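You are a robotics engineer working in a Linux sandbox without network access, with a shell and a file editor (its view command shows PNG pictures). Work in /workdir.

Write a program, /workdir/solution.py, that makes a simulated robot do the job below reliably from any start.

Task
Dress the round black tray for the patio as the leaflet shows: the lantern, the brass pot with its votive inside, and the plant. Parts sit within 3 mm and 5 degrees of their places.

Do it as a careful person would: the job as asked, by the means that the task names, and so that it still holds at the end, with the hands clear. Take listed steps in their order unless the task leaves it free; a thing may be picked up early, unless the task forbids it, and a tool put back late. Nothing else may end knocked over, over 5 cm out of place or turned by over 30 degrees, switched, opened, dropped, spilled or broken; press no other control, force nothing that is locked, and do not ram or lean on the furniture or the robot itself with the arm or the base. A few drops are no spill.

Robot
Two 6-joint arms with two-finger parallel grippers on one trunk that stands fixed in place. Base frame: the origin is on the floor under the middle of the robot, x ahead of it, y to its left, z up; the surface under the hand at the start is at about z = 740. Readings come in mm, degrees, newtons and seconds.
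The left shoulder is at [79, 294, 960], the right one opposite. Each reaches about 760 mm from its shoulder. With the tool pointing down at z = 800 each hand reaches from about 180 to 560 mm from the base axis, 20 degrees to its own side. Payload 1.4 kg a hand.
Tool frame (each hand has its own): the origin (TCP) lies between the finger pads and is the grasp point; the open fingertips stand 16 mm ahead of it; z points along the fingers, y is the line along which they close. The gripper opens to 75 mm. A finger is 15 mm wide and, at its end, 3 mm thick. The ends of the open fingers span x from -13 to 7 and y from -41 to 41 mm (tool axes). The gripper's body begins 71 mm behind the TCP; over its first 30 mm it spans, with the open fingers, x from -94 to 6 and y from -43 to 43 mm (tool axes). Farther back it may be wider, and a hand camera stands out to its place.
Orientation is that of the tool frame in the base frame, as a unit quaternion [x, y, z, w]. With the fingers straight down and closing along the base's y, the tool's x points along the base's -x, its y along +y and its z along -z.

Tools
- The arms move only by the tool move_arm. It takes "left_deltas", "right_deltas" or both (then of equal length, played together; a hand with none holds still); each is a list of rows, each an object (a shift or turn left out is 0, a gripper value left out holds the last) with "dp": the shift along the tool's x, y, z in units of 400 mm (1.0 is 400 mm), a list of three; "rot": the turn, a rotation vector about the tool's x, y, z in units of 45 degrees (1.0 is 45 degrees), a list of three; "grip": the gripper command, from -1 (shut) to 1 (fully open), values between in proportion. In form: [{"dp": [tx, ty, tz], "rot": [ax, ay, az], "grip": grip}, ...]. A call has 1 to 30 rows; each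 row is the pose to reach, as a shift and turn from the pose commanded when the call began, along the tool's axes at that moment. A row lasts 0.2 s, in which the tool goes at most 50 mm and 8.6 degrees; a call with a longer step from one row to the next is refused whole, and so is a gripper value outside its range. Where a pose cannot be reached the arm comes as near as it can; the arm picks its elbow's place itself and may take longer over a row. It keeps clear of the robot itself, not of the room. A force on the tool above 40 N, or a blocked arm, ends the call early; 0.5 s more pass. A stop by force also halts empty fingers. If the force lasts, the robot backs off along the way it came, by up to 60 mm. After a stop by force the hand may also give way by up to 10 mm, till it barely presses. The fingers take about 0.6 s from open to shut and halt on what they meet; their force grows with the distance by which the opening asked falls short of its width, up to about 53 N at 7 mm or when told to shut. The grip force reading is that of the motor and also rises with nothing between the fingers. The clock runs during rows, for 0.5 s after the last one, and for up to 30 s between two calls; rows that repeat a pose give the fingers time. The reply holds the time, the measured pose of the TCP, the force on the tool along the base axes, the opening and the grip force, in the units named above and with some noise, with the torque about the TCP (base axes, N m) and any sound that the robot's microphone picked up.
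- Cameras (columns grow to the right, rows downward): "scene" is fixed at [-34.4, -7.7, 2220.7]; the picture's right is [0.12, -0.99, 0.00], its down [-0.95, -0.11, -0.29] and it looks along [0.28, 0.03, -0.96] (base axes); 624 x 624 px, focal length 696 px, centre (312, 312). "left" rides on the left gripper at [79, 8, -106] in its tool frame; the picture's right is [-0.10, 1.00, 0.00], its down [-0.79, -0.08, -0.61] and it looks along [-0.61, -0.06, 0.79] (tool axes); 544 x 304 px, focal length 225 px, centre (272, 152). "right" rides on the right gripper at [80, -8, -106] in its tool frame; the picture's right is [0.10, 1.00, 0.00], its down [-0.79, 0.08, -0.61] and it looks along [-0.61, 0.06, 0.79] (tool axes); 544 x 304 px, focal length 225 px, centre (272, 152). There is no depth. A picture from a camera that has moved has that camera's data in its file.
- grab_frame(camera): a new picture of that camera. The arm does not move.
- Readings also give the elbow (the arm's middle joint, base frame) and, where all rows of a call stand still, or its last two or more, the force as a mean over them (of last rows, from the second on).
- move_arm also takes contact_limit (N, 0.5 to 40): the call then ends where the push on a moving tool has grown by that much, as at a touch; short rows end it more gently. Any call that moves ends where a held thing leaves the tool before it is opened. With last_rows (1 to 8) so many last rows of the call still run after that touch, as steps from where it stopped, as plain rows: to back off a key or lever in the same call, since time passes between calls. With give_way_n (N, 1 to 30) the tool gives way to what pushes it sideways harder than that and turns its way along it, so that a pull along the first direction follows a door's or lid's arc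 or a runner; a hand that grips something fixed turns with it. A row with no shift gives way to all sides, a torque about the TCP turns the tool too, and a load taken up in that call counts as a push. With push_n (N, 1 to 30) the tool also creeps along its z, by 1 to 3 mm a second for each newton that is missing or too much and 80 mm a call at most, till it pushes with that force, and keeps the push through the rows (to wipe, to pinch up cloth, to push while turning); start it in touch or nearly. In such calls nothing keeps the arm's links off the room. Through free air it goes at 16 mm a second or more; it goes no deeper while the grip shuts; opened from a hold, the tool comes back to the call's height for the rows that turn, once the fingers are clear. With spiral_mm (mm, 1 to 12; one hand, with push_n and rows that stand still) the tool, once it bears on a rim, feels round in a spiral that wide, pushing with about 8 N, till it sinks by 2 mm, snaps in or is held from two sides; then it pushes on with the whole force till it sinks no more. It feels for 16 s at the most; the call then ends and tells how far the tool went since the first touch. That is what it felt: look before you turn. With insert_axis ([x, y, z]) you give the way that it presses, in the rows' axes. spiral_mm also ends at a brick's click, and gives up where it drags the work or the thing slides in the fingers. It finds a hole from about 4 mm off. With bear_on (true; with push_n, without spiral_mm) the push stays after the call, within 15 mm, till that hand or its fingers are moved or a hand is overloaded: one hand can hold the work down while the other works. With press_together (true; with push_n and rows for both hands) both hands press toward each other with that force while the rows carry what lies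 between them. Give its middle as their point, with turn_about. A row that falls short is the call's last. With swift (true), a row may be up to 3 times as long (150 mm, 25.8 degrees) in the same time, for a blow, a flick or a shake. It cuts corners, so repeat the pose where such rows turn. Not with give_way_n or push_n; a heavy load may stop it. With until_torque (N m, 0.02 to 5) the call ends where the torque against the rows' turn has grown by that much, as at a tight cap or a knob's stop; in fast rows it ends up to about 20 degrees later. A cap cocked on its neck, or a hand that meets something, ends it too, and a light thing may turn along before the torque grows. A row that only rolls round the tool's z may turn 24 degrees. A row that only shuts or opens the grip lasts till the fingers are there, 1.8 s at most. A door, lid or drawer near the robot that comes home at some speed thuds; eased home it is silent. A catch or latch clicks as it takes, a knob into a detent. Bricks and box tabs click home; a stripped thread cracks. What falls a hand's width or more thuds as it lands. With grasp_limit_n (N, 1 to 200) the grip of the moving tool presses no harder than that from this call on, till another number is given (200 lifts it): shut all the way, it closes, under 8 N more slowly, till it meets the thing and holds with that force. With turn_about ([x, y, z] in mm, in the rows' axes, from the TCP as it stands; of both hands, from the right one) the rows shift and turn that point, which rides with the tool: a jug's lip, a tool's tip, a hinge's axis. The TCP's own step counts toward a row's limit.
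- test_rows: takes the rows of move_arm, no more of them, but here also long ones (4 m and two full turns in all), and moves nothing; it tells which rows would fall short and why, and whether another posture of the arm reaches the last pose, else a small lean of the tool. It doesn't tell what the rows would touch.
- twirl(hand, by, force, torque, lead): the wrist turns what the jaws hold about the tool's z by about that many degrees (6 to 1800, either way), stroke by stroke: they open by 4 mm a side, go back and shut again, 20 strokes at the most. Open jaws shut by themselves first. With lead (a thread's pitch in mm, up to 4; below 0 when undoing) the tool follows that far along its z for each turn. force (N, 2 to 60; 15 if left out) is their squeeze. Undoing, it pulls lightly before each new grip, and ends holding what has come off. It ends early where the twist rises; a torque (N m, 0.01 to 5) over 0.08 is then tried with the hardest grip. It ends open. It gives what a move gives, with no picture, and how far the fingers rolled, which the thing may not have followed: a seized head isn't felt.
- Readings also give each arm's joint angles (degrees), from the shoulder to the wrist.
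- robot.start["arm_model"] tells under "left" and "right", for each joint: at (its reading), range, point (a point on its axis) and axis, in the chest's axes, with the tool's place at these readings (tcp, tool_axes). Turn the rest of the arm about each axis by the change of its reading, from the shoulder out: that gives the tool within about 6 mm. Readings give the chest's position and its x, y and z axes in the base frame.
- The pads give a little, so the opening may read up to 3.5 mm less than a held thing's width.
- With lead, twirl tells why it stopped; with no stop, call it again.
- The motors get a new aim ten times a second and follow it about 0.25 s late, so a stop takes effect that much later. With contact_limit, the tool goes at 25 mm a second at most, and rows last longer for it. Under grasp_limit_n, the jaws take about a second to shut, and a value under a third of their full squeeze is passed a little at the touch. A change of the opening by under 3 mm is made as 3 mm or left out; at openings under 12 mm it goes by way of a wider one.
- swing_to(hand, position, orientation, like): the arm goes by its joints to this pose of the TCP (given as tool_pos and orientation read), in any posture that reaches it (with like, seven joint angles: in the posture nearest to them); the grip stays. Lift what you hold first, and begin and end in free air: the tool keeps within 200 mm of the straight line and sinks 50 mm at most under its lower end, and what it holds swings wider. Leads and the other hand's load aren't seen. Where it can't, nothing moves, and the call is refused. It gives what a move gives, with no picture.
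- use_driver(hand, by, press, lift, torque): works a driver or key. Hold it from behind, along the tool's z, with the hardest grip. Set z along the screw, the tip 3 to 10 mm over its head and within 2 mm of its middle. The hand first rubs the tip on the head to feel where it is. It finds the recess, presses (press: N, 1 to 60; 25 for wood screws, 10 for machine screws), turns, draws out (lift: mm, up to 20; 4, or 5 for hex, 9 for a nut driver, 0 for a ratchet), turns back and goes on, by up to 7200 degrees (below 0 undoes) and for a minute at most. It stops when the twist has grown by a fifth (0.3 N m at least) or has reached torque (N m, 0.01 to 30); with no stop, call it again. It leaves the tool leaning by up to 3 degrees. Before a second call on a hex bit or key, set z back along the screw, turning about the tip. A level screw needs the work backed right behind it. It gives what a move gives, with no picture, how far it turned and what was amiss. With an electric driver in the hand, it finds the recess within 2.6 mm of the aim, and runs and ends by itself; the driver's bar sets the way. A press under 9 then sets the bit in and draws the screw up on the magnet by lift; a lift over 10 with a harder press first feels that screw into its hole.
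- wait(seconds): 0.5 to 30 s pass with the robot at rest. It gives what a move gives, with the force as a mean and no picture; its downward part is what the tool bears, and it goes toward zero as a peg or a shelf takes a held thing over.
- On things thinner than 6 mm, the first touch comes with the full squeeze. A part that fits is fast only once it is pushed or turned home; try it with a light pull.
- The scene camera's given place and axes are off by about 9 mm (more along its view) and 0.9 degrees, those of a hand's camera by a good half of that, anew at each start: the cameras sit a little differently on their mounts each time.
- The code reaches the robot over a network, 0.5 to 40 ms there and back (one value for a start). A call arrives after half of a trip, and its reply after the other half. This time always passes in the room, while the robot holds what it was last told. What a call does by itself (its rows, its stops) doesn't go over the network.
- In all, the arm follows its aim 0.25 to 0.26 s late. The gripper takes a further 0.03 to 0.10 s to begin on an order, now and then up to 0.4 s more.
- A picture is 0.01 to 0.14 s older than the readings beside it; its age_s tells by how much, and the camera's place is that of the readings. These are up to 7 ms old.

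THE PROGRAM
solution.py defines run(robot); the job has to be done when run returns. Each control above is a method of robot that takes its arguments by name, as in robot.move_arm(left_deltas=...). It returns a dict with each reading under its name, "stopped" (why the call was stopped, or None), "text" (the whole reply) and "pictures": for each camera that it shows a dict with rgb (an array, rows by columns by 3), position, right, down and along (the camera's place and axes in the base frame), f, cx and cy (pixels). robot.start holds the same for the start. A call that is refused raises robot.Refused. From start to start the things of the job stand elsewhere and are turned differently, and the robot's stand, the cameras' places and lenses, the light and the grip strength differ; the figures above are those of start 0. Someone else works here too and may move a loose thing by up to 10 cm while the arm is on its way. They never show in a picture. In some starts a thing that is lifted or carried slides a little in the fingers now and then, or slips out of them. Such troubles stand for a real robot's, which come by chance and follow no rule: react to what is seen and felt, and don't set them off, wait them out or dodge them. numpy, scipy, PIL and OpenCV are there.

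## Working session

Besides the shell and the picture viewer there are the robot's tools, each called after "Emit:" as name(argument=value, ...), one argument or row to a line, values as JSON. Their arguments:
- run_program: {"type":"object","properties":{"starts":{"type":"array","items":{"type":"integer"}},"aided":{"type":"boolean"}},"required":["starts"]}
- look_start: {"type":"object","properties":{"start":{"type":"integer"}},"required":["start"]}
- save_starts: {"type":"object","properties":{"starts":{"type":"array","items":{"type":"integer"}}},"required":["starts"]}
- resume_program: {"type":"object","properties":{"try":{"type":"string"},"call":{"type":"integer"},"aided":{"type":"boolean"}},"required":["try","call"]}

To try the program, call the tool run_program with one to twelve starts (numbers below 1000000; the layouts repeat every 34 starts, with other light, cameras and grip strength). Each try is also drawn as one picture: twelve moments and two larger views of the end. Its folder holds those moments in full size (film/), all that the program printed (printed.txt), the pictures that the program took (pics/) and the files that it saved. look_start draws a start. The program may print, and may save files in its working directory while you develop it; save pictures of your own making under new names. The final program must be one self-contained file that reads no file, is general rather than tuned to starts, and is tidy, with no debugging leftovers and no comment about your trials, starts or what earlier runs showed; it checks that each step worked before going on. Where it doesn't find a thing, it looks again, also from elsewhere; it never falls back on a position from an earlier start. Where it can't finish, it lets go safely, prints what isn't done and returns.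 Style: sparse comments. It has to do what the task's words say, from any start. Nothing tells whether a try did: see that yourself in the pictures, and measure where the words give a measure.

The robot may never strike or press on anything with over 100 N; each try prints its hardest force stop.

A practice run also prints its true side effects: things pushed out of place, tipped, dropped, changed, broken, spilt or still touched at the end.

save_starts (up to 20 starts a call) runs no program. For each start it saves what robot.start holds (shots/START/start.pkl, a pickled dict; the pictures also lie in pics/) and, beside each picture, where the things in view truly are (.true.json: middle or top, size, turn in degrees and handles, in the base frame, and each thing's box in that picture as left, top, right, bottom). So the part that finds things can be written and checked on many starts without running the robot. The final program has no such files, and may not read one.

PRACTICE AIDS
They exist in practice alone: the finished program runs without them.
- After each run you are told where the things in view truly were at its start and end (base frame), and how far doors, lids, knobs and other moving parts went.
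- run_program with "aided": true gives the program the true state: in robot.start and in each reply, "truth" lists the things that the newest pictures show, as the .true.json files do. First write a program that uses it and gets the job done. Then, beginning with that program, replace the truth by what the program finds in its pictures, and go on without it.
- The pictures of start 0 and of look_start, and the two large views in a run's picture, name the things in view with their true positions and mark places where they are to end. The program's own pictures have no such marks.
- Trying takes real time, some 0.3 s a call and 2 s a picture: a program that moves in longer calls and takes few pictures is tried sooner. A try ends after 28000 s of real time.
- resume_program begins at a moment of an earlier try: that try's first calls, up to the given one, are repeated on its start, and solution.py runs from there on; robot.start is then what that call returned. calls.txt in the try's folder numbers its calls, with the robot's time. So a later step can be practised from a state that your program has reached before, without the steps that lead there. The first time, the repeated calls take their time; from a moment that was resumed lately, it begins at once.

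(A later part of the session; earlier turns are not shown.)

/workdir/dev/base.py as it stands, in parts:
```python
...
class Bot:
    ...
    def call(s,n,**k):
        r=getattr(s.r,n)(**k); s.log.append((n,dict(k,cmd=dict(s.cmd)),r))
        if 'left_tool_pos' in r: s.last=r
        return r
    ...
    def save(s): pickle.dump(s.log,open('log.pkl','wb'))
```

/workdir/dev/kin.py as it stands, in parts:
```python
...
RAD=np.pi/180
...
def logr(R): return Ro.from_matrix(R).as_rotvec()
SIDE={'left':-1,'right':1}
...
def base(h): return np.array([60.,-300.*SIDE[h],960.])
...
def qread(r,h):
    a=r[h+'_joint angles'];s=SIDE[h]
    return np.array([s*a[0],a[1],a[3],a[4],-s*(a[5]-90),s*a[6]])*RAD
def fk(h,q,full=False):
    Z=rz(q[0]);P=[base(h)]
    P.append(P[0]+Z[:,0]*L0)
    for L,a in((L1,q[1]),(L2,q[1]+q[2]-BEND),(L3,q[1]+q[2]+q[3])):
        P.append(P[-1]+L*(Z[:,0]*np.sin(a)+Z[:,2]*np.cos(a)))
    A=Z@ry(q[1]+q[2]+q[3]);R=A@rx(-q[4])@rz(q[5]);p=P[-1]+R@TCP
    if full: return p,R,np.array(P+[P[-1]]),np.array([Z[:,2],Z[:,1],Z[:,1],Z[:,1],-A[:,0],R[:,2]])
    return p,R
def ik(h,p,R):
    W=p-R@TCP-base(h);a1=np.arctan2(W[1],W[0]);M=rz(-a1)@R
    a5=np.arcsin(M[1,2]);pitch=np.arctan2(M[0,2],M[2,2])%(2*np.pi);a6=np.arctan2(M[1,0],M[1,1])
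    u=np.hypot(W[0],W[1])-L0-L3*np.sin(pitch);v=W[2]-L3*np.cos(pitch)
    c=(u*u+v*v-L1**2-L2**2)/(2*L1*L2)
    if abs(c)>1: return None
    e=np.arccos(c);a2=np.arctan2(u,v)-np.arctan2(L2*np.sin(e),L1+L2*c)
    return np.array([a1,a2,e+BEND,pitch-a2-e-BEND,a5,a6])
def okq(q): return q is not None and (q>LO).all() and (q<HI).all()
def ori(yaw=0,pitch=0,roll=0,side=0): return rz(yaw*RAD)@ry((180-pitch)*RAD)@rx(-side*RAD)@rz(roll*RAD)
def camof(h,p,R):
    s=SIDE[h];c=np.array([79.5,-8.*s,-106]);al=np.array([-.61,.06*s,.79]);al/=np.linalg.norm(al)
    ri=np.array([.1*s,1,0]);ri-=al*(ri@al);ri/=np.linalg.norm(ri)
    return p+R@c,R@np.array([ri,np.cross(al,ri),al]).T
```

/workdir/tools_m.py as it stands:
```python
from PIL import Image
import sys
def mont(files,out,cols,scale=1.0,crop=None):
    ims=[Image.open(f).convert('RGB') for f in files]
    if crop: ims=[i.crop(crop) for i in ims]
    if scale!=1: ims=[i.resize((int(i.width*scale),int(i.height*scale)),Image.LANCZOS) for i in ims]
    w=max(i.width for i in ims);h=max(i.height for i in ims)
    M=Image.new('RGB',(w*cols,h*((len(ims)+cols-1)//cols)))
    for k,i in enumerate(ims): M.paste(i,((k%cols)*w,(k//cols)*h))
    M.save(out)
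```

Emit:
run_program(
  starts=[0,7],
  aided=true,
)

```text
start 0: the program ran to its end; ended at 173 s after 115 calls; force stops 0; side effects: none; picture: runs/006_start0/film.png
truly, at the start (base frame, mm): round tray middle [345.0, 45.0, 750.0], turned -90.0 degrees; lantern base middle [237.0, 296.0, 754.0], turned -89.0 degrees; battery candle middle [556.0, 369.0, 785.0], turned -37.0 degrees; lattice sleeve middle [396.0, 442.0, 815.0], turned -142.0 degrees; lantern lid middle [202.0, 462.0, 761.0], turned -90.0 degrees; brass pot middle [224.0, -193.0, 771.0], turned 2.0 degrees; scented votive middle [368.0, 277.0, 762.0], turned 28.0 degrees; pot lid middle [239.0, -432.0, 762.0], turned -163.0 degrees; round planter middle [368.0, -211.0, 789.0], turned -21.0 degrees; boxwood sprig middle [594.0, -375.0, 763.0], turned 6.0 degrees; boxwood sprig middle [574.0, -221.0, 762.0], turned 127.0 degrees; boxwood sprig middle [203.0, -292.0, 762.0], turned 39.0 degrees; boxwood sprig middle [528.0, -315.0, 763.0], turned -135.0 degrees; sprig block middle [410.0, -360.0, 760.0], turned -90.0 degrees; tray leaflet middle [675.0, 59.0, 873.0], turned -91.0 degrees
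truly, at the end (base frame, mm): round tray middle [345.0, 45.0, 750.0], turned -90.0 degrees; lantern base middle [237.0, 296.0, 754.0], turned -89.0 degrees; battery candle middle [556.0, 369.0, 785.0], turned -37.0 degrees; lattice sleeve middle [396.0, 442.0, 815.0], turned -142.0 degrees; lantern lid middle [202.0, 462.0, 761.0], turned -90.0 degrees; brass pot middle [224.0, -193.0, 771.0], turned 2.0 degrees; scented votive middle [368.0, 277.0, 762.0], turned 28.0 degrees; pot lid middle [239.0, -432.0, 762.0], turned -163.0 degrees; round planter middle [368.0, -211.0, 789.0], turned -21.0 degrees; boxwood sprig middle [594.0, -375.0, 763.0], turned 6.0 degrees; boxwood sprig middle [574.0, -221.0, 762.0], turned 127.0 degrees; boxwood sprig middle [203.0, -292.0, 762.0], turned 39.0 degrees; boxwood sprig middle [528.0, -315.0, 763.0], turned -135.0 degrees; face panel middle [280.0, -620.0, 756.0], turned -90.0 degrees; panel rest middle [280.0, -620.0, 746.0], turned -90.0 degrees; time plate middle [320.0, 695.0, 758.0], turned -90.0 degrees
5.19] [-0.64  0.83 -0.84  1.16  1.28  0.89] [ 1. -1.  1. -1. -1. -1.]
right [ 53.03  41.69  60.8   54.58  33.22 -54.15] [ 0.47 -1.19  1.8  -1.28 -1.12 -0.95] [-1.  1. -1.  1.  1.  1.]
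right [59.85 40.7  42.88 76.1  -3.69 23.58] [-0.45 -0.    1.72 -1.5   1.09 -0.88] [ 1. -1. -1.  1. -1.  1.]
right [ 46.35 -12.86 123.16  51.02  -5.02 -67.64] [ 0.15  1.16 -0.96  1.08  1.02  0.84] [-1. -1.  1. -1. -1. -1.]
right [ 19.37   5.19 105.27  57.15  -7.56 -16.28] [ 0.43 -0.99  1.43 -1.15  0.86 -0.92] [-1.  1. -1.  1. -1.  1.]
right [33.19 13.96 86.79 71.2   4.33 12.35] [-0.29 -0.96  1.11 -0.8  -0.93 -1.15] [ 1.  1. -1.  1.  1.  1.]
right [52.38 11.   95.24 59.05 14.72 -9.24] [-0.38  1.3  -0.44  0.85 -0.72  0.74] [ 1. -1.  1. -1.  1. -1.]
right [50.23 49.01 48.32 77.1  15.66 53.6 ] [ 0.27 -1.61  1.58 -1.3  -0.76 -1.1 ] [-1.  1. -1.  1.  1.  1.]
right [ 19.85 -12.13  96.62  76.48  -6.9  -28.15] [ 0.15  0.53 -0.92  1.02  1.1   0.55] [-1. -1.  1. -1. -1. -1.]
right [ 16.72  36.52  61.32  79.63  14.07 -23.39] [ 0.58 -1.02  1.48 -1.23 -0.97 -0.81] [-1.  1. -1.  1.  1.  1.]
right [  1.2   -6.85 117.56  48.7   13.71 -45.79] [ 0.4   0.85 -0.76  1.1  -0.81  0.89] [-1. -1.  1. -1. -1. -1.]
right [39.18 35.62 66.12 70.31 15.85 29.18] [-0.08 -1.52  1.48 -1.11 -0.75 -0.98] [ 1.  1. -1.  1.  1.  1.]
right [ 44.75   5.53  97.8   51.42   5.64 -12.03] [-0.25  1.07 -0.9   1.08  0.66  1.03] [ 1. -1.  1. -1. -1. -1.]
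right [ 40.18  -1.38 125.68   9.41  21.44  51.63] [ 0.52  1.38 -1.18  1.59 -1.14 -1.13] [-1. -1.  1. -1.  1.  1.]
right [42.27 22.2  80.44 74.52 16.55 60.76] [-0.47 -1.2   1.36 -1.12  0.85 -0.86] [ 1.  1. -1.  1. -1.  1.]
right [ 13.06  41.02  49.13  62.24  24.89 -56.32] [ 0.14 -1.42  1.27  0.96 -0.99  0.92] [-1.  1. -1. -1.  1. -1.]
right [47.42 27.54 67.07 84.21  5.81 69.33] [-0.22  2.06 -1.47 -0.51  0.89 -1.03] [ 1. -1.  1.  1. -1.  1.]
right [ 21.88  -4.72  92.33  76.65 -12.21  -3.66] [ 0.32  0.92 -0.93  0.75  1.11  1.06] [-1. -1.  1. -1. -1. -1.]
right [19.38 17.71 62.21 81.3  28.2  77.26] [ 0.52 -1.01  0.89 -0.8  -1.2  -1.06] [-1.  1. -1.  1.  1.  1.]
right [38.73 14.36 92.52 71.92 22.72 68.67] [-0.43  1.54 -0.72  1.08  0.98  0.53] [ 1. -1.  1. -1. -1. -1.]
right [ 3.52 -3.67 90.69 83.66 32.57 72.26] [ 0.08  0.87  1.01 -0.96 -0.77 -1.06] [-1. -1. -1.  1.  1.  1.]
right [  3.52   0.   100.    70.     0.     0.  ] [ 0.08 -0.8  -0.9   1.    0.9   0.9 ] [ 1.  1.  1. -1. -1. -1.]
right [-60.   0. 100.  70.   0.   0.] [ 0.1 -0.5 -0.6  0.6  0.2 -0.3] [-1.  0. -1.  0.  1. -1.]

start 7: the program ran to its end; ended at 204 s after 116 calls; force stops 0; side effects: none; picture: runs/006_start7/film.png
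truly, at the start (base frame, mm): round tray middle [406.0, 144.0, 750.0], turned -90.0 degrees; lantern base middle [303.0, 437.0, 754.0], turned -77.0 degrees; battery candle middle [463.0, 392.0, 785.0], turned -22.0 degrees; lattice sleeve middle [458.0, 547.0, 815.0], turned -96.0 degrees; lantern lid middle [311.0, 607.0, 761.0], turned 74.0 degrees; brass pot middle [284.0, -117.0, 771.0], turned -107.0 degrees; scented votive middle [661.0, 447.0, 762.0], turned -113.0 degrees; pot lid middle [295.0, -260.0, 762.0], turned -90.0 degrees; round planter middle [446.0, -103.0, 789.0], turned -84.0 degrees; boxwood sprig middle [642.0, -126.0, 762.0], turned -122.0 degrees; boxwood sprig middle [590.0, -331.0, 762.0], turned 170.0 degrees; boxwood sprig middle [318.0, -370.0, 762.0], turned 126.0 degrees; boxwood sprig middle [610.0, -240.0, 762.0], turned -130.0 degrees; face panel middle [330.0, -520.0, 756.0], turned -90.0 degrees; panel rest middle [330.0, -520.0, 746.0], turned -90.0 degrees; sprig block middle [460.0, -260.0, 760.0], turned -90.0 degrees
truly, at the end (base frame, mm): round tray middle [406.0, 144.0, 750.0], turned -90.0 degrees; lantern base middle [303.0, 437.0, 754.0], turned -77.0 degrees; battery candle middle [463.0, 392.0, 785.0], turned -22.0 degrees; lattice sleeve middle [458.0, 547.0, 815.0], turned -96.0 degrees; lantern lid middle [311.0, 607.0, 761.0], turned 74.0 degrees; brass pot middle [284.0, -117.0, 771.0], turned -107.0 degrees; scented votive middle [661.0, 447.0, 762.0], turned -113.0 degrees; pot lid middle [295.0, -260.0, 762.0], turned -90.0 degrees; round planter middle [446.0, -103.0, 789.0], turned -84.0 degrees; boxwood sprig middle [642.0, -126.0, 762.0], turned -122.0 degrees; boxwood sprig middle [590.0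, -331.0, 762.0], turned 170.0 degrees; boxwood sprig middle [318.0, -370.0, 762.0], turned 126.0 degrees; boxwood sprig middle [610.0, -240.0, 762.0], turned -130.0 degrees; face panel middle [330.0, -520.0, 756.0], turned -90.0 degrees; panel rest middle [330.0, -520.0, 746.0], turned -90.0 degrees; letterbox hatch middle [470.0, -520.0, 753.0], turned -90.0 degrees
 -1.27  1.47 -1.22 -1.24 -1.06] [-1.  1. -1.  1.  1.  1.]
right [ 43.98  -5.24 113.06  62.47   1.16 -74.59] [-0.28  1.14 -0.96  1.23  0.94  0.99] [ 1. -1.  1. -1. -1. -1.]
right [ -5.51  -9.49 105.95  62.38  19.58  -6.82] [ 0.41  1.29  1.05  1.02 -0.98 -0.88] [-1. -1. -1. -1.  1.  1.]
right [ 36.84  25.38  59.21  84.66   9.7  -89.13] [-0.24 -0.88  0.49 -0.56  1.2   1.03] [ 1.  1. -1.  1. -1. -1.]
right [ 12.88   3.64  91.79  71.06   8.53 -86.68] [ 0.42  1.96 -1.29  1.24  0.87 -0.92] [-1. -1.  1. -1. -1.  1.]
right [  8.88  31.09  71.07  67.4   17.41 -17.43] [ 0.52 -1.19  1.03  0.8  -1.11 -0.87] [-1.  1. -1. -1.  1.  1.]
right [40.17 18.92 58.58 81.76 18.23 82.89] [-0.17  1.48  1.22 -1.26 -0.83 -1.29] [ 1. -1. -1.  1.  1.  1.]
right [ 22.75  10.01  65.71  81.03 -13.42 -72.95] [ 0.35  1.59 -0.71  0.57  1.12  0.85] [-1. -1.  1. -1. -1. -1.]
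right [46.55 10.92 76.02 81.   -4.78 88.37] [-0.55  1.08 -0.92  0.7  -1.02 -1.07] [ 1.  1.  1. -1.  1.  1.]
right [ 35.64   1.17  92.35  70.8  -13.16  -7.94] [ 0.66  1.53 -0.85  1.2   1.06  1.34] [-1. -1.  1. -1. -1. -1.]
right [ 17.14  -0.16 105.76  71.84  30.46  84.47] [ 0.26  1.56 -0.66 -0.44 -1.06 -1.07] [-1. -1.  1.  1.  1.  1.]
right [39.74 23.18 73.71 73.11 11.18 54.48] [-0.14 -1.28  0.79 -0.71  1.02  1.02] [ 1.  1. -1.  1. -1. -1.]
right [ 21.19  33.55  67.42  82.68  17.07 -93.06] [ 0.71 -1.65  1.48 -1.48 -0.97  1.16] [-1.  1. -1.  1.  1. -1.]
right [29.05  9.48 85.01 53.94 31.02 58.08] [-0.35  1.52 -0.31  0.76 -1.22 -0.88] [ 1. -1.  1. -1.  1.  1.]
right [45.13 34.47 46.53 78.65 12.33 22.01] [-0.23 -0.97  0.37 -1.45  1.07  0.99] [ 1.  1. -1.  1. -1. -1.]
right [39.67 22.55 83.32 72.17 11.24 90.18] [ 0.53  1.95 -1.02  1.13  0.66 -0.98] [-1. -1.  1. -1. -1.  1.]
right [26.49 25.33 75.54 71.04 24.87 25.3 ] [ 0.31 -1.13  1.26  0.66 -1.27  1.3 ] [-1.  1. -1. -1.  1. -1.]
right [ 52.96  -6.7  110.33  53.76 -20.14 -90.48] [-0.16  1.3  -1.03  1.24  1.04  0.78] [ 1. -1.  1. -1. -1. -1.]
right [25.72 19.08 86.24 65.18 28.65 54.4 ] [ 0.48 -1.08  1.16 -1.18 -1.15 -1.1 ] [-1.  1. -1.  1.  1.  1.]
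right [ 28.47   0.78 111.52  67.6   -5.16 -70.36] [-0.37  1.32 -0.82 -0.7   1.16  0.86] [ 1. -1.  1.  1. -1. -1.]
right [ 45.88  -9.05 104.91  53.33   3.26 -92.28] [-0.98  1.35  0.69  1.47 -0.86  0.48] [ 1. -1. -1. -1.  1. -1.]
right [ 45.88   0.   100.    70.     0.     0.  ] [-0.28 -1.2   1.5  -1.2   1.2  -1.3 ] [ 0.  1. -1.  1. -1.  1.]
right [-60.   0. 100.  70.   0.   0.] [ 0.2 -0.1  0.5 -0.9  0.6 -0.9] [-1. -1.  0. -1.  1. -1.]
```

```bash
cd /workdir; python3 -c "
from tools_m import *
import glob
f=sorted(glob.glob('runs/006_start7/pics/*_left.png'))[1:13:2]+sorted(glob.glob('runs/006_start7/pics/*_right.png'))[1:13:2]
mont(f,'pics/m0.png',3,1.15)
"
```

```text
(no output)
```

View /workdir/pics/m0.png

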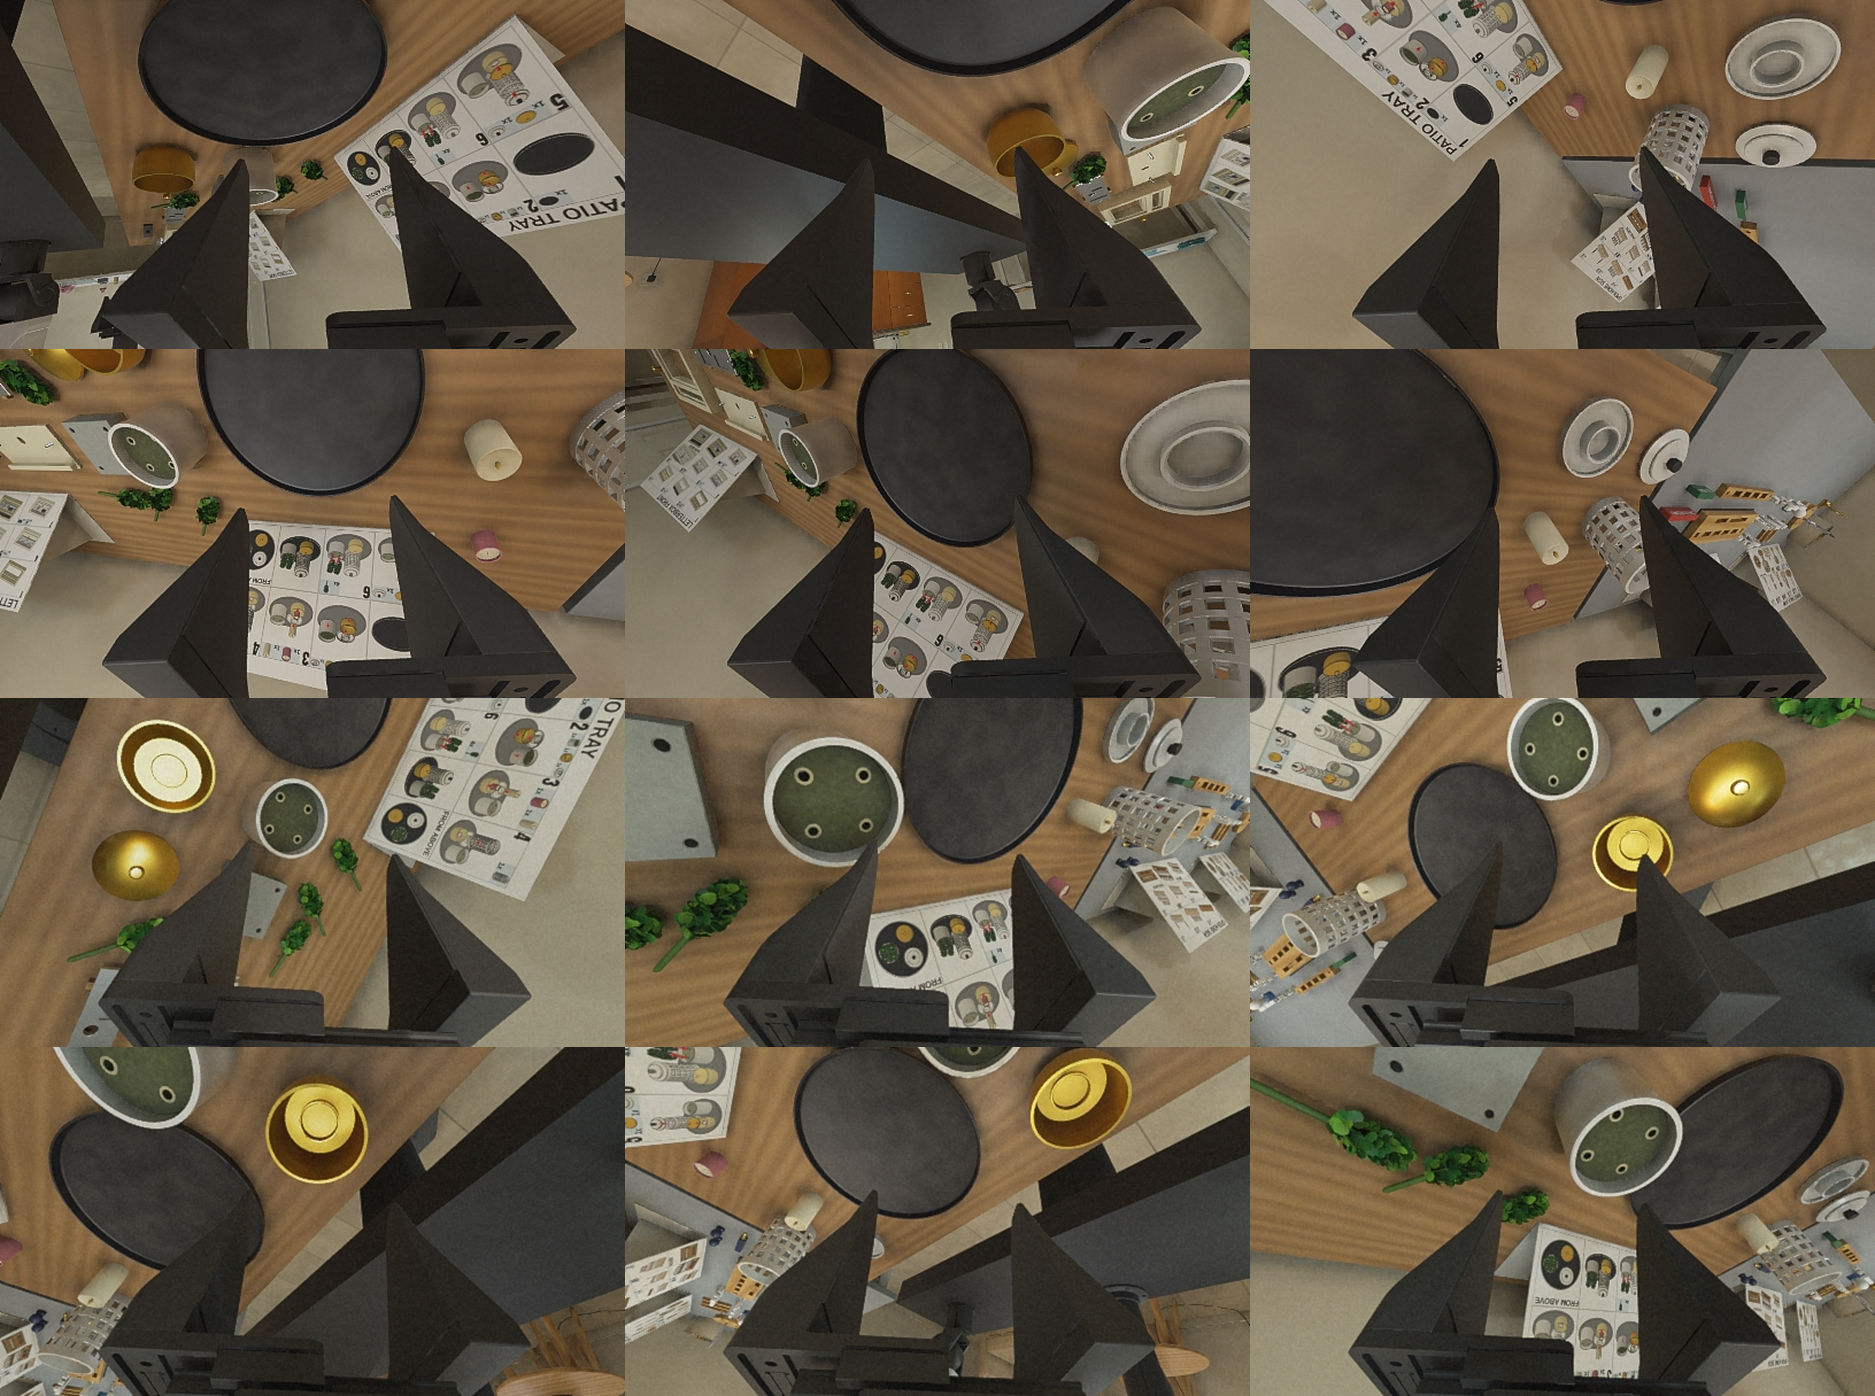

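```bash
cd /workdir; cat > t1.py <<'E'
import json,pickle,numpy as np,cv2
from scipy.spatial.transform import Rotation as Ro
np.set_printoptions(precision=2,suppress=True,linewidth=200)
ims=[]
for i in range(0,40):
    s=pickle.load(open(f'shots/{i}/start.pkl','rb'))
    o=f'{i} '
    for h in ['left','right']:
        p=s['pictures'][h];R=Ro.from_quat(s[h+'_orientation']).as_matrix();t=np.array(s[h+'_tool_pos'])
        o+=f"cam{(R.T@(p['position']-t)).round(1)} f{p['f']} {p['cx']} w{s[h+'_width']}| "
        if i<16: ims.append(p['rgb'])
    if i%2: print(o)
M=np.vstack([np.hstack(ims[k*4:k*4+4]) for k in range(8)])
cv2.imwrite('pics/m0.png',cv2.resize(M,None,fx=.7,fy=.7,interpolation=cv2.INTER_AREA)[...,::-1])
E
python3 t1.py
```

```text
1 cam[  77.4    7.2 -103.5] f224.7 272.0 w75.0| cam[  79.    -8.7 -106.1] f224.7 272.0 w75.0| 
3 cam[  79.4    8.6 -106.1] f224.7 272.0 w74.9| cam[  79.6   -7.2 -106.4] f224.7 272.0 w74.9| 
5 cam[  79.     7.3 -105.6] f224.7 272.0 w75.0| cam[  78.5   -8.3 -106.5] f224.7 272.0 w75.0| 
7 cam[  80.     7.6 -105.7] f224.7 272.0 w75.0| cam[  80.2   -8.3 -106.6] f224.7 272.0 w75.0| 
9 cam[  79.4    8.7 -105.6] f224.7 272.0 w74.9| cam[  79.5   -6.3 -106.3] f224.7 272.0 w74.9| 
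11 cam[  79.1    7.8 -106.1] f224.7 272.0 w75.0| cam[  78.7   -7.5 -106.4] f224.7 272.0 w75.0| 
13 cam[  79.6    8.3 -105.7] f224.7 272.0 w75.0| cam[  79.    -6.7 -106.4] f224.7 272.0 w75.0| 
15 cam[  79.2    7.9 -105.6] f224.7 272.0 w74.9| cam[  76.6   -7.4 -104.2] f224.7 272.0 w74.9| 
17 cam[  80.2    8.3 -105.3] f224.7 272.0 w75.1| cam[  80.4   -6.8 -106.7] f224.7 272.0 w75.1| 
19 cam[  79.1    7.5 -106. ] f224.7 272.0 w75.0| cam[  78.7   -8.1 -106.5] f224.7 272.0 w75.0| 
21 cam[  80.5    7.9 -105.6] f224.7 272.0 w75.0| cam[  80.9   -8.3 -106.6] f224.7 272.0 w75.0| 
23 cam[  80.     8.2 -105.8] f224.7 272.0 w75.1| cam[  80.8   -7.  -106.6] f224.7 272.0 w75.1| 
25 cam[  79.5    8.6 -105.7] f224.7 272.0 w74.9| cam[  79.4   -6.3 -106.2] f224.7 272.0 w74.9| 
27 cam[  79.     8.2 -105.8] f224.7 272.0 w74.9| cam[  80.8   -6.7 -105.2] f224.7 272.0 w74.9| 
29 cam[  79.4    7.4 -105.7] f224.7 272.0 w75.0| cam[  79.2   -9.  -106.5] f224.7 272.0 w75.0| 
31 cam[  80.     7.9 -105.9] f224.7 272.0 w75.0| cam[  80.7   -7.7 -106.1] f224.7 272.0 w75.0| 
33 cam[  79.9    7.6 -105.8] f224.7 272.0 w75.0| cam[  80.    -8.7 -106.5] f224.7 272.0 w75.0| 
35 cam[  79.4    8.1 -105.7] f224.7 272.0 w75.0| cam[  79.2   -6.6 -106.7] f224.7 272.0 w75.0| 
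37 cam[  80.1    8.3 -105.9] f224.7 272.0 w74.9| cam[  80.3   -7.3 -106.6] f224.7 272.0 w74.9| 
39 cam[  80.3    7.4 -105.6] f224.7 272.0 w75.1| cam[  80.2   -8.5 -106.6] f224.7 272.0 w75.1| 
```

View /workdir/pics/m0.png

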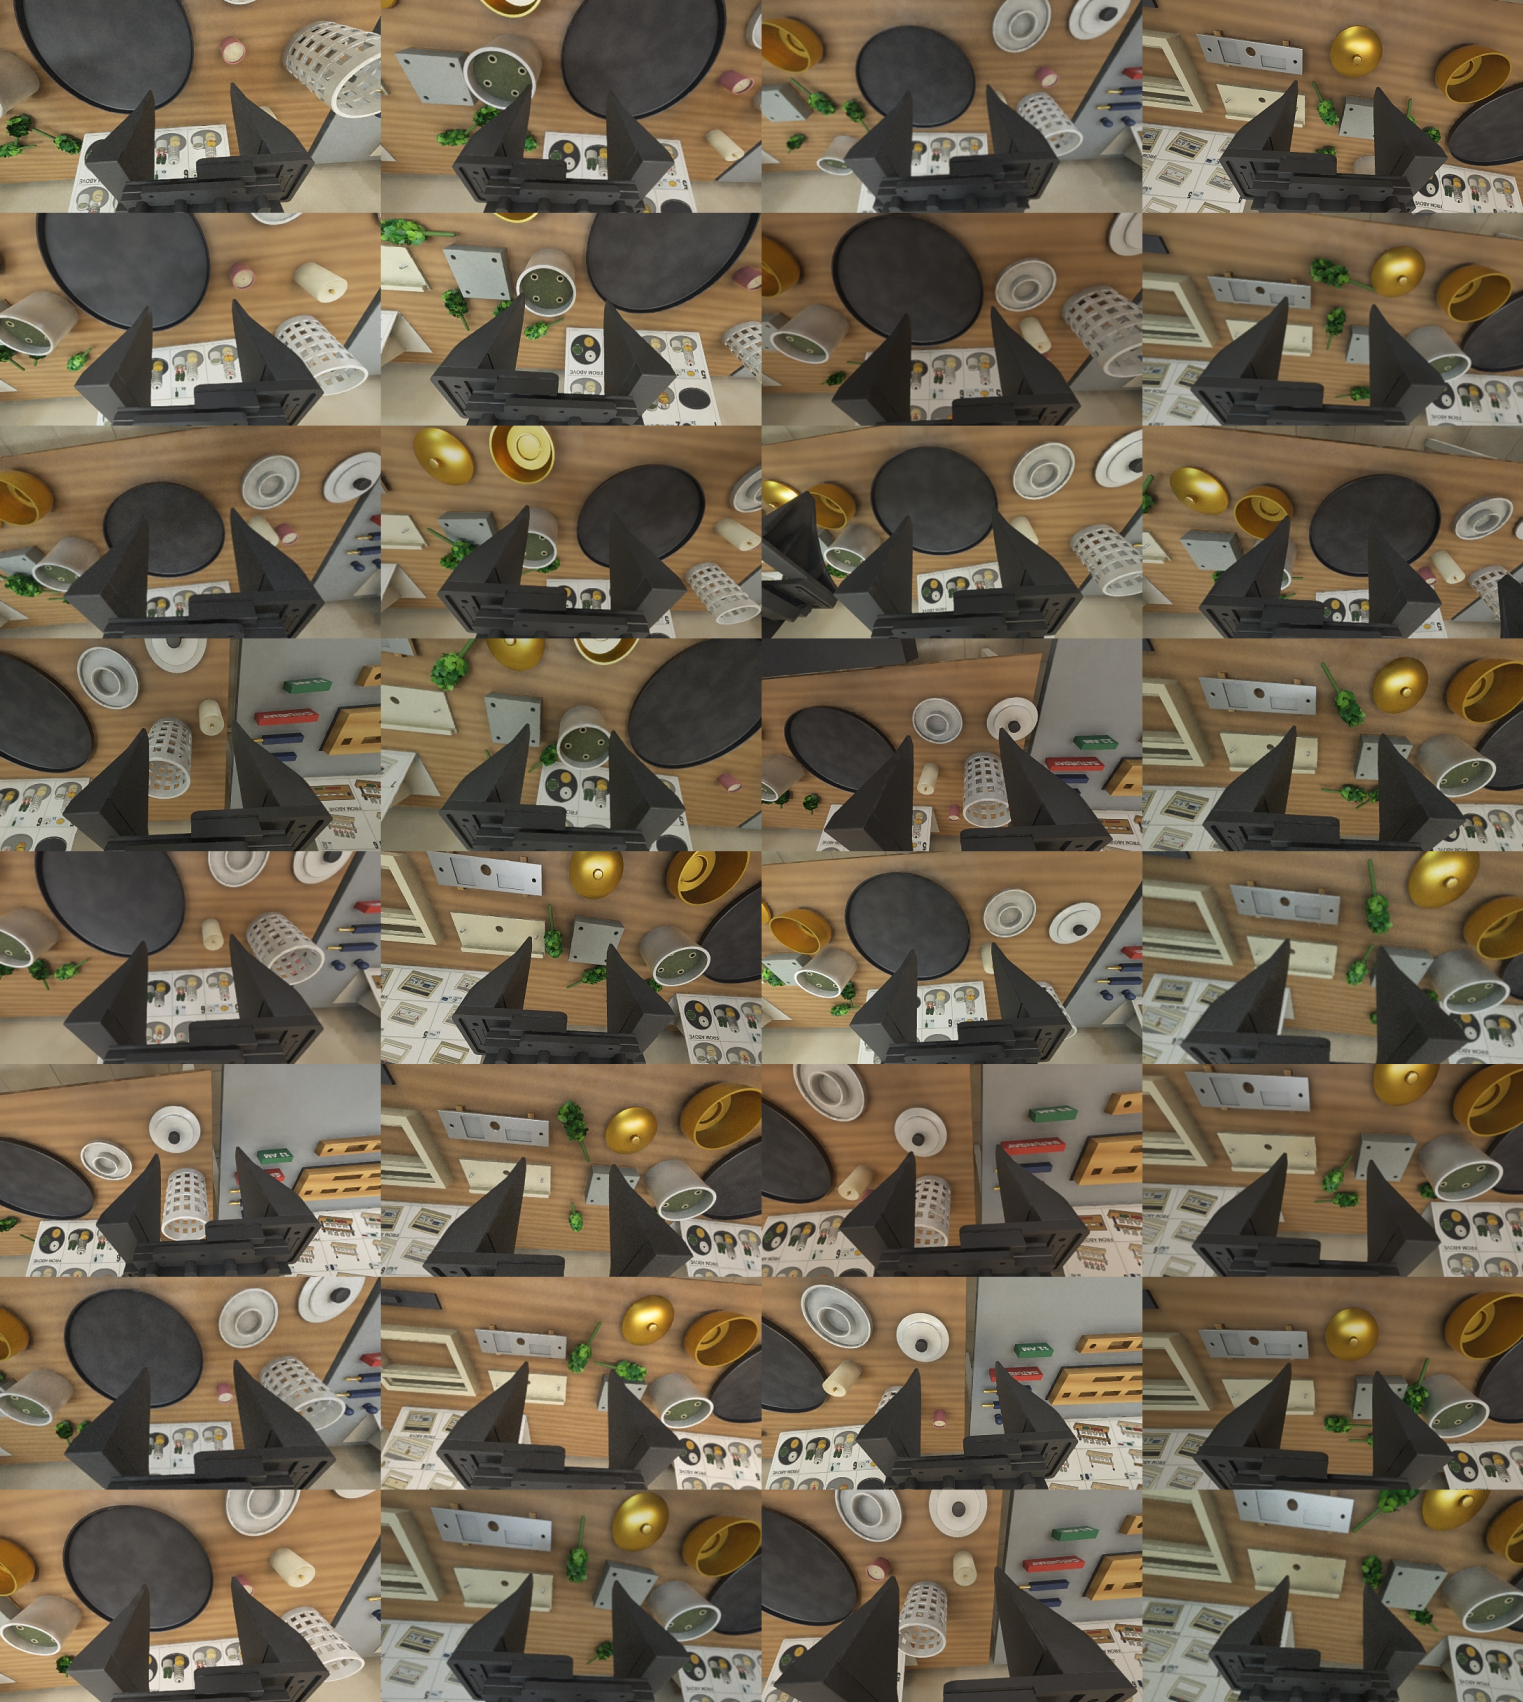

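```bash
cd /workdir; cat > dev/expl.py <<'E'
from base import Bot
from kin import *
HP=np.array([[x,y,z] for x,z,w in[(7,16,41),(-13,16,41),(-50,-28,50),(7,-28,50),(-94,-71,55),(6,-71,55),(95,-100,25),(95,-120,25),(-90,-130,40),(-90,-200,40)] for y in(-w,0,w)])
class Ex(Bot):
    def __init__(s,robot):
        Bot.__init__(s,robot);s.things=robot.start['truth'];s.T={t['name']:t for t in s.things};s.f=open('log.txt','w')
        s.tray=np.array(s.T['round tray']['centre'])
    def pr(s,*a): print(*a,file=s.f,flush=True)
    def poses(s,h,P,grip=None,**k):
        while P:
            p0,R0=s.cmd[h]
            rows=[{'dp':(R0.T@(p-p0)/400).tolist(),'rot':(logr(R0.T@R)/RAD/45).tolist()} for p,R in P[:20]]
            if grip is not None: rows[0]['grip']=grip
            s.cmd[h]=P[:20][-1];P=P[20:]
            r=s.call('move_arm',**{h+'_deltas':rows},**k)
            if r['stopped']: s.pr('STOP',r['stopped'])
        return r
    def goq(s,h,q,grip=None,hold=2,**k):
        q0=ik(h,*s.cmd[h]);n=1
        while True:
            P=[fk(h,q0+(q-q0)*i/n) for i in range(n+1)]
            if all(np.linalg.norm(a[0]-c[0])<40 and np.linalg.norm(logr(a[1].T@c[1]))<8*RAD for a,c in zip(P,P[1:])): break
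            n+=1
        r=s.poses(h,P[1:]+[P[-1]]*hold,grip,**k)
        s.pr(h,q/RAD,(qread(r,h)-q)/RAD,np.sign(q-q0))
    def safe(s,h,q,m=28):
        p,R=fk(h,q);X=p+HP@R.T
        if X[:,2].min()<775 or X[:,0].min()<165 or (X[:,0]-(X[:,2]-740)*.7).max()>s.tray[0]+195: return False
        for t in s.things:
            if 'leaflet' in t['name']: continue
            d=np.hypot(*(X[:,:2]-t['centre'][:2]).T)
            if ((d<max(t['size'][:2])/2+m+15)&(X[:,2]<t['foot_top_z'][1]+m)).any(): return False
        return True
    def via(s,h,q):
        q0=ik(h,*s.cmd[h])
        def clear(a,b): return all(s.safe(h,a+(b-a)*f,20) for f in np.linspace(0,1,15)[1:])
        if clear(q0,q): return s.goq(h,q) or True
        rng=np.random.default_rng(0)
        for _ in range(300):
            m=(q0+q)/2+rng.normal(size=6)*.3
            if okq(m) and clear(q0,m) and clear(m,q): s.goq(h,m);s.goq(h,q);return True
        return False
    def park(s,h): 
        q=np.array([-60*SIDE[h],0,100,70,0,0])*RAD
        s.via(h,q) or s.goq(h,q)
    def view(s,h,x,pitch,dists,roll=0,up=17):
        for d in dists:
          for rl in (roll,roll+30,roll-30,roll+60,roll-60,roll+90,roll-90):
            yaw=np.degrees(np.arctan2(*(x-base(h))[1::-1]))
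            R=ori(yaw,pitch,rl);c,C=camof(h,np.zeros(3),R)
            p=x-c-d*(C[:,2]*np.cos(up*RAD)-C[:,1]*np.sin(up*RAD))
            q=ik(h,p,R)
            if okq(q) and s.safe(h,q) and s.via(h,q):
                s.call('grab_frame',camera=h);return True
E
cat > solution.py <<'E'
import sys
sys.path.insert(0,'/workdir/dev')
from expl import *
def run(robot):
    b=Ex(robot)
    for h in SIDE: b.park(h)
    for h,names in(('left',['lantern lid','lantern base','lattice sleeve','battery candle','scented votive']),('right',['pot lid','brass pot','round planter','boxwood sprig'])):
        for n in names:
            t=b.T[n];x=np.array(t['centre']);x[2]=t['foot_top_z'][1]*.7+740*.3
            for pitch in(-10,15,45):
                b.pr(n,pitch,b.view(h,x,pitch,range(130,260,15)),len(b.log))
        for pitch in (0,20,45): b.pr('tray',b.view(h,b.tray,pitch,range(200,400,20)),len(b.log))
        if h=='right':
          for pitch in (15,25,35): b.pr('leaf',b.view(h,b.tray+[285,-150,35],pitch,range(150,400,10),up=8),len(b.log))
        b.park(h)
    b.save()
E
```

```text
(no output)
```

Emit:
run_program(
  starts=[2],
  aided=true,
)

```text
start 2: the program ran to its end; ended at 25 s after 4 calls; force stops 0; side effects: none; picture: runs/007_start2/film.png
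truly, at the start (base frame, mm): round tray middle [338.0, -26.0, 750.0], turned 0.0 degrees; lantern base middle [239.0, 254.0, 754.0], turned -97.0 degrees; battery candle middle [402.0, 330.0, 785.0], turned -40.0 degrees; lattice sleeve middle [569.0, 349.0, 815.0], turned -143.0 degrees; lantern lid middle [283.0, 460.0, 761.0], turned -152.0 degrees; brass pot middle [244.0, -311.0, 771.0], turned 26.0 degrees; scented votive middle [376.0, 192.0, 762.0], turned 18.0 degrees; pot lid middle [209.0, -465.0, 762.0], turned -172.0 degrees; round planter middle [405.0, -260.0, 789.0], turned -90.0 degrees; boxwood sprig middle [568.0, -281.0, 762.0], turned 34.0 degrees; boxwood sprig middle [532.0, -402.0, 762.0], turned -136.0 degrees; boxwood sprig middle [334.0, -510.0, 763.0], turned 1.0 degrees; boxwood sprig middle [529.0, -506.0, 762.0], turned -91.0 degrees; sprig block middle [410.0, -410.0, 760.0], turned -90.0 degrees; tray leaflet middle [672.0, -2.0, 873.0], turned -89.0 degrees
truly, at the end (base frame, mm): round tray middle [338.0, -26.0, 750.0], turned 0.0 degrees; lantern base middle [239.0, 254.0, 754.0], turned -97.0 degrees; battery candle middle [402.0, 330.0, 785.0], turned -40.0 degrees; lattice sleeve middle [569.0, 349.0, 815.0], turned -143.0 degrees; lantern lid middle [283.0, 460.0, 761.0], turned -152.0 degrees; brass pot middle [244.0, -311.0, 771.0], turned 26.0 degrees; scented votive middle [376.0, 192.0, 762.0], turned 18.0 degrees; pot lid middle [209.0, -465.0, 762.0], turned -172.0 degrees; round planter middle [405.0, -260.0, 789.0], turned -90.0 degrees; boxwood sprig middle [568.0, -281.0, 762.0], turned 34.0 degrees; boxwood sprig middle [532.0, -402.0, 762.0], turned -136.0 degrees; boxwood sprig middle [334.0, -510.0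, 763.0], turned 1.0 degrees; boxwood sprig middle [529.0, -506.0, 762.0], turned -91.0 degrees; face panel middle [280.0, -670.0, 756.0], turned -90.0 degrees; time plate middle [320.0, 645.0, 758.0], turned -90.0 degrees; panel rest middle [280.0, -670.0, 746.0], turned -90.0 degrees
```

```bash
cd /workdir; sed -i 's/X\[:,0\].min()<165 or/((X[:,0]<150)\&(X[:,2]<960)\&(X[:,2]>830)\&(abs(X[:,1])<480)).any() or/' dev/expl.py; grep -n "150" dev/expl.py
```

```text
28:        if X[:,2].min()<775 or ((X[:,0]<150)&(X[:,2]<960)&(X[:,2]>830)&(abs(X[:,1])<480)).any() or (X[:,0]-(X[:,2]-740)*.7).max()>s.tray[0]+195: return False
```

Emit:
run_program(
  starts=[2],
  aided=true,
)

```text
start 2: the program ran to its end; ended at 97 s after 70 calls; force stops 2, the hardest at 40 N; side effects: pt sprig2 on the floor; pt sprig3 on the floor; picture: runs/008_start2/film.png
truly, at the start (base frame, mm): round tray middle [338.0, -26.0, 750.0], turned 0.0 degrees; lantern base middle [239.0, 254.0, 754.0], turned -97.0 degrees; battery candle middle [402.0, 330.0, 785.0], turned -40.0 degrees; lattice sleeve middle [569.0, 349.0, 815.0], turned -143.0 degrees; lantern lid middle [283.0, 460.0, 761.0], turned -152.0 degrees; brass pot middle [244.0, -311.0, 771.0], turned 26.0 degrees; scented votive middle [376.0, 192.0, 762.0], turned 18.0 degrees; pot lid middle [209.0, -465.0, 762.0], turned -172.0 degrees; round planter middle [405.0, -260.0, 789.0], turned -90.0 degrees; boxwood sprig middle [568.0, -281.0, 762.0], turned 34.0 degrees; boxwood sprig middle [532.0, -402.0, 762.0], turned -136.0 degrees; boxwood sprig middle [334.0, -510.0, 763.0], turned 1.0 degrees; boxwood sprig middle [529.0, -506.0, 762.0], turned -91.0 degrees; sprig block middle [410.0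, -410.0, 760.0], turned -90.0 degrees; tray leaflet middle [672.0, -2.0, 873.0], turned -89.0 degrees
truly, at the end (base frame, mm): round tray middle [338.0, -26.0, 750.0], turned 0.0 degrees; lantern base middle [239.0, 254.0, 754.0], turned -97.0 degrees; battery candle middle [402.0, 330.0, 785.0], turned -40.0 degrees; lattice sleeve middle [569.0, 349.0, 815.0], turned -143.0 degrees; lantern lid middle [283.0, 460.0, 761.0], turned -152.0 degrees; brass pot middle [244.0, -311.0, 771.0], turned 26.0 degrees; scented votive middle [376.0, 192.0, 762.0], turned 18.0 degrees; pot lid middle [207.0, -464.0, 762.0], turned -173.0 degrees; round planter middle [370.0, -260.0, 789.0], turned -86.0 degrees; boxwood sprig middle [624.0, -238.0, 762.0], turned -119.0 degrees; boxwood sprig middle [539.0, -223.0, 763.0], turned -119.0 degrees; boxwood sprig middle [-378.0, -338.0, 51.0], turned -109.0 degrees; boxwood sprig middle [-166.0, -465.0, 165.0], turned 112.0 degrees; face panel middle [279.0, -670.0, 756.0], turned -89.0 degrees; panel rest middle [280.0, -670.0, 746.0], turned -90.0 degrees; sprig block middle [361.0, -419.0, 760.0], turned -117.0 degrees
```

```bash
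cd /workdir; cut -c1-150 runs/008_start2/log.txt | sed -n '1,200p' | grep -v "^left" | tail -50; python3 -c "
from tools_m import *
import glob
f=sorted(glob.glob('runs/008_start2/pics/*_left.png'))[1:16]
mont(f,'pics/m0.png',3,1.15)
"
```

```text
lattice sleeve -10 None 9
lattice sleeve 15 True 12
lattice sleeve 45 True 15
battery candle -10 True 18
battery candle 15 True 20
battery candle 45 True 22
scented votive -10 True 25
scented votive 15 True 27
scented votive 45 True 29
tray True 31
tray True 33
tray True 35
right [-47.65  22.1  114.21  53.69   0.05   0.26] [-0.55 -0.8  -0.31  0.71  0.35 -0.16] [ 1.  1.  1. -1.  1.  1.]
pot lid -10 True 39
right [-42.38 -23.56 142.74  45.89  -1.43 -24.66] [-0.52  0.46 -0.64  1.01  1.03  0.66] [ 1. -1.  1. -1. -1. -1.]
pot lid 15 True 41
pot lid 45 None 41
right [ -3.12  13.47 122.9   53.63   0.05   0.29] [ 0.02 -1.07  1.   -0.83  0.35 -0.49] [ 1.  1. -1.  1.  1.  1.]
brass pot -10 True 43
right [ -3.45 -30.83 146.24  49.59   0.01  -0.03] [ 0.15 17.43 -9.44  1.81  0.39 -0.07] [-1. -1.  1. -1. -1. -1.]
brass pot 15 True 45
brass pot 45 None 45
right [ 6.74 44.06 66.3  79.64  0.02  0.12] [ -1.84  11.04 -11.6    6.26   0.68  -0.52] [ 1.  1. -1.  1.  1.  1.]
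round planter -10 True 47
right [  6.78  11.73 110.97  42.3   -0.04   0.16] [-1.98 11.67 -8.27  6.1   0.84 -0.66] [ 1. -1.  1. -1. -1.  1.]
round planter 15 True 49
right [  6.59 -27.85 156.44   6.4    0.02  -0.02] [-2.19 11.25 -6.44  4.    1.18 -0.48] [-1. -1.  1. -1.  1. -1.]
round planter 45 True 51
boxwood sprig -10 None 51
right [-23.49  57.92  51.54  55.55  -0.06   0.21] [ -0.01  13.68 -19.14  10.05  -1.34  -0.21] [-1.  1. -1.  1. -1.  1.]
boxwood sprig 15 True 53
STOP stopped in row 3 (right hand): the force on the tool passed its limit at 40 N (the readings are from after the stop); the commanded pose is now t
right [-23.49  26.91 117.27  -9.18  -0.15   0.15] [ -0.11  36.69 -64.57  61.28  -1.15  -0.05] [-1. -1.  1. -1. -1. -1.]
boxwood sprig 45 True 55
right [-29.35  31.7   76.17  11.87  -9.43  -5.29] [  5.45  50.   -58.67  56.73   7.13   4.89] [-1.  1. -1.  1. -1. -1.]
right [44.73 44.02 77.9  58.08 -0.    0.14] [-39.33  32.28 -54.3   28.82  24.     1.76] [1. 1. 1. 1. 1. 1.]
tray True 59
right [ 44.77  21.63 114.62  23.75  -0.06   0.17] [-39.27  15.27 -23.02  11.85  24.06   9.23] [ 1. -1.  1. -1. -1.  1.]
tray True 61
right [ 44.84   7.92 150.99 -23.91  -0.18   0.18] [-36.24  10.68 -19.89  10.81  15.88  20.82] [ 1. -1.  1. -1. -1.  1.]
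tray True 63
right [12.13 63.05 35.42 66.53  0.08 -0.28] [-26.93  20.55 -18.92   0.47  17.72  12.58] [-1.  1. -1.  1.  1. -1.]
leaf True 65
right [14.31 53.06 63.42 54.06 -9.12  5.96] [-26.31  12.44 -10.42  -9.06  19.52   9.54] [ 1. -1.  1. -1. -1.  1.]
right [12.17 47.61 69.4  37.99  0.11 -0.23] [-25.77  13.69  -6.8   -0.79  14.79  16.13] [-1. -1.  1. -1.  1. -1.]
leaf True 68
right [10.09 37.42 94.97 12.64  1.34 58.09] [-24.79  14.38  -5.07  -7.64   9.76  19.41] [-1. -1.  1. -1.  1.  1.]
leaf True 70
STOP stopped in row 17 (right hand): the force on the tool passed its limit at 40 N (the readings are from after the stop); the commanded pose is now 
right [-60.   0. 100.  70.   0.   0.] [-11.4  22.6  20.4 -28.1   5.5  22.5] [-1. -1.  1.  1. -1. -1.]
```

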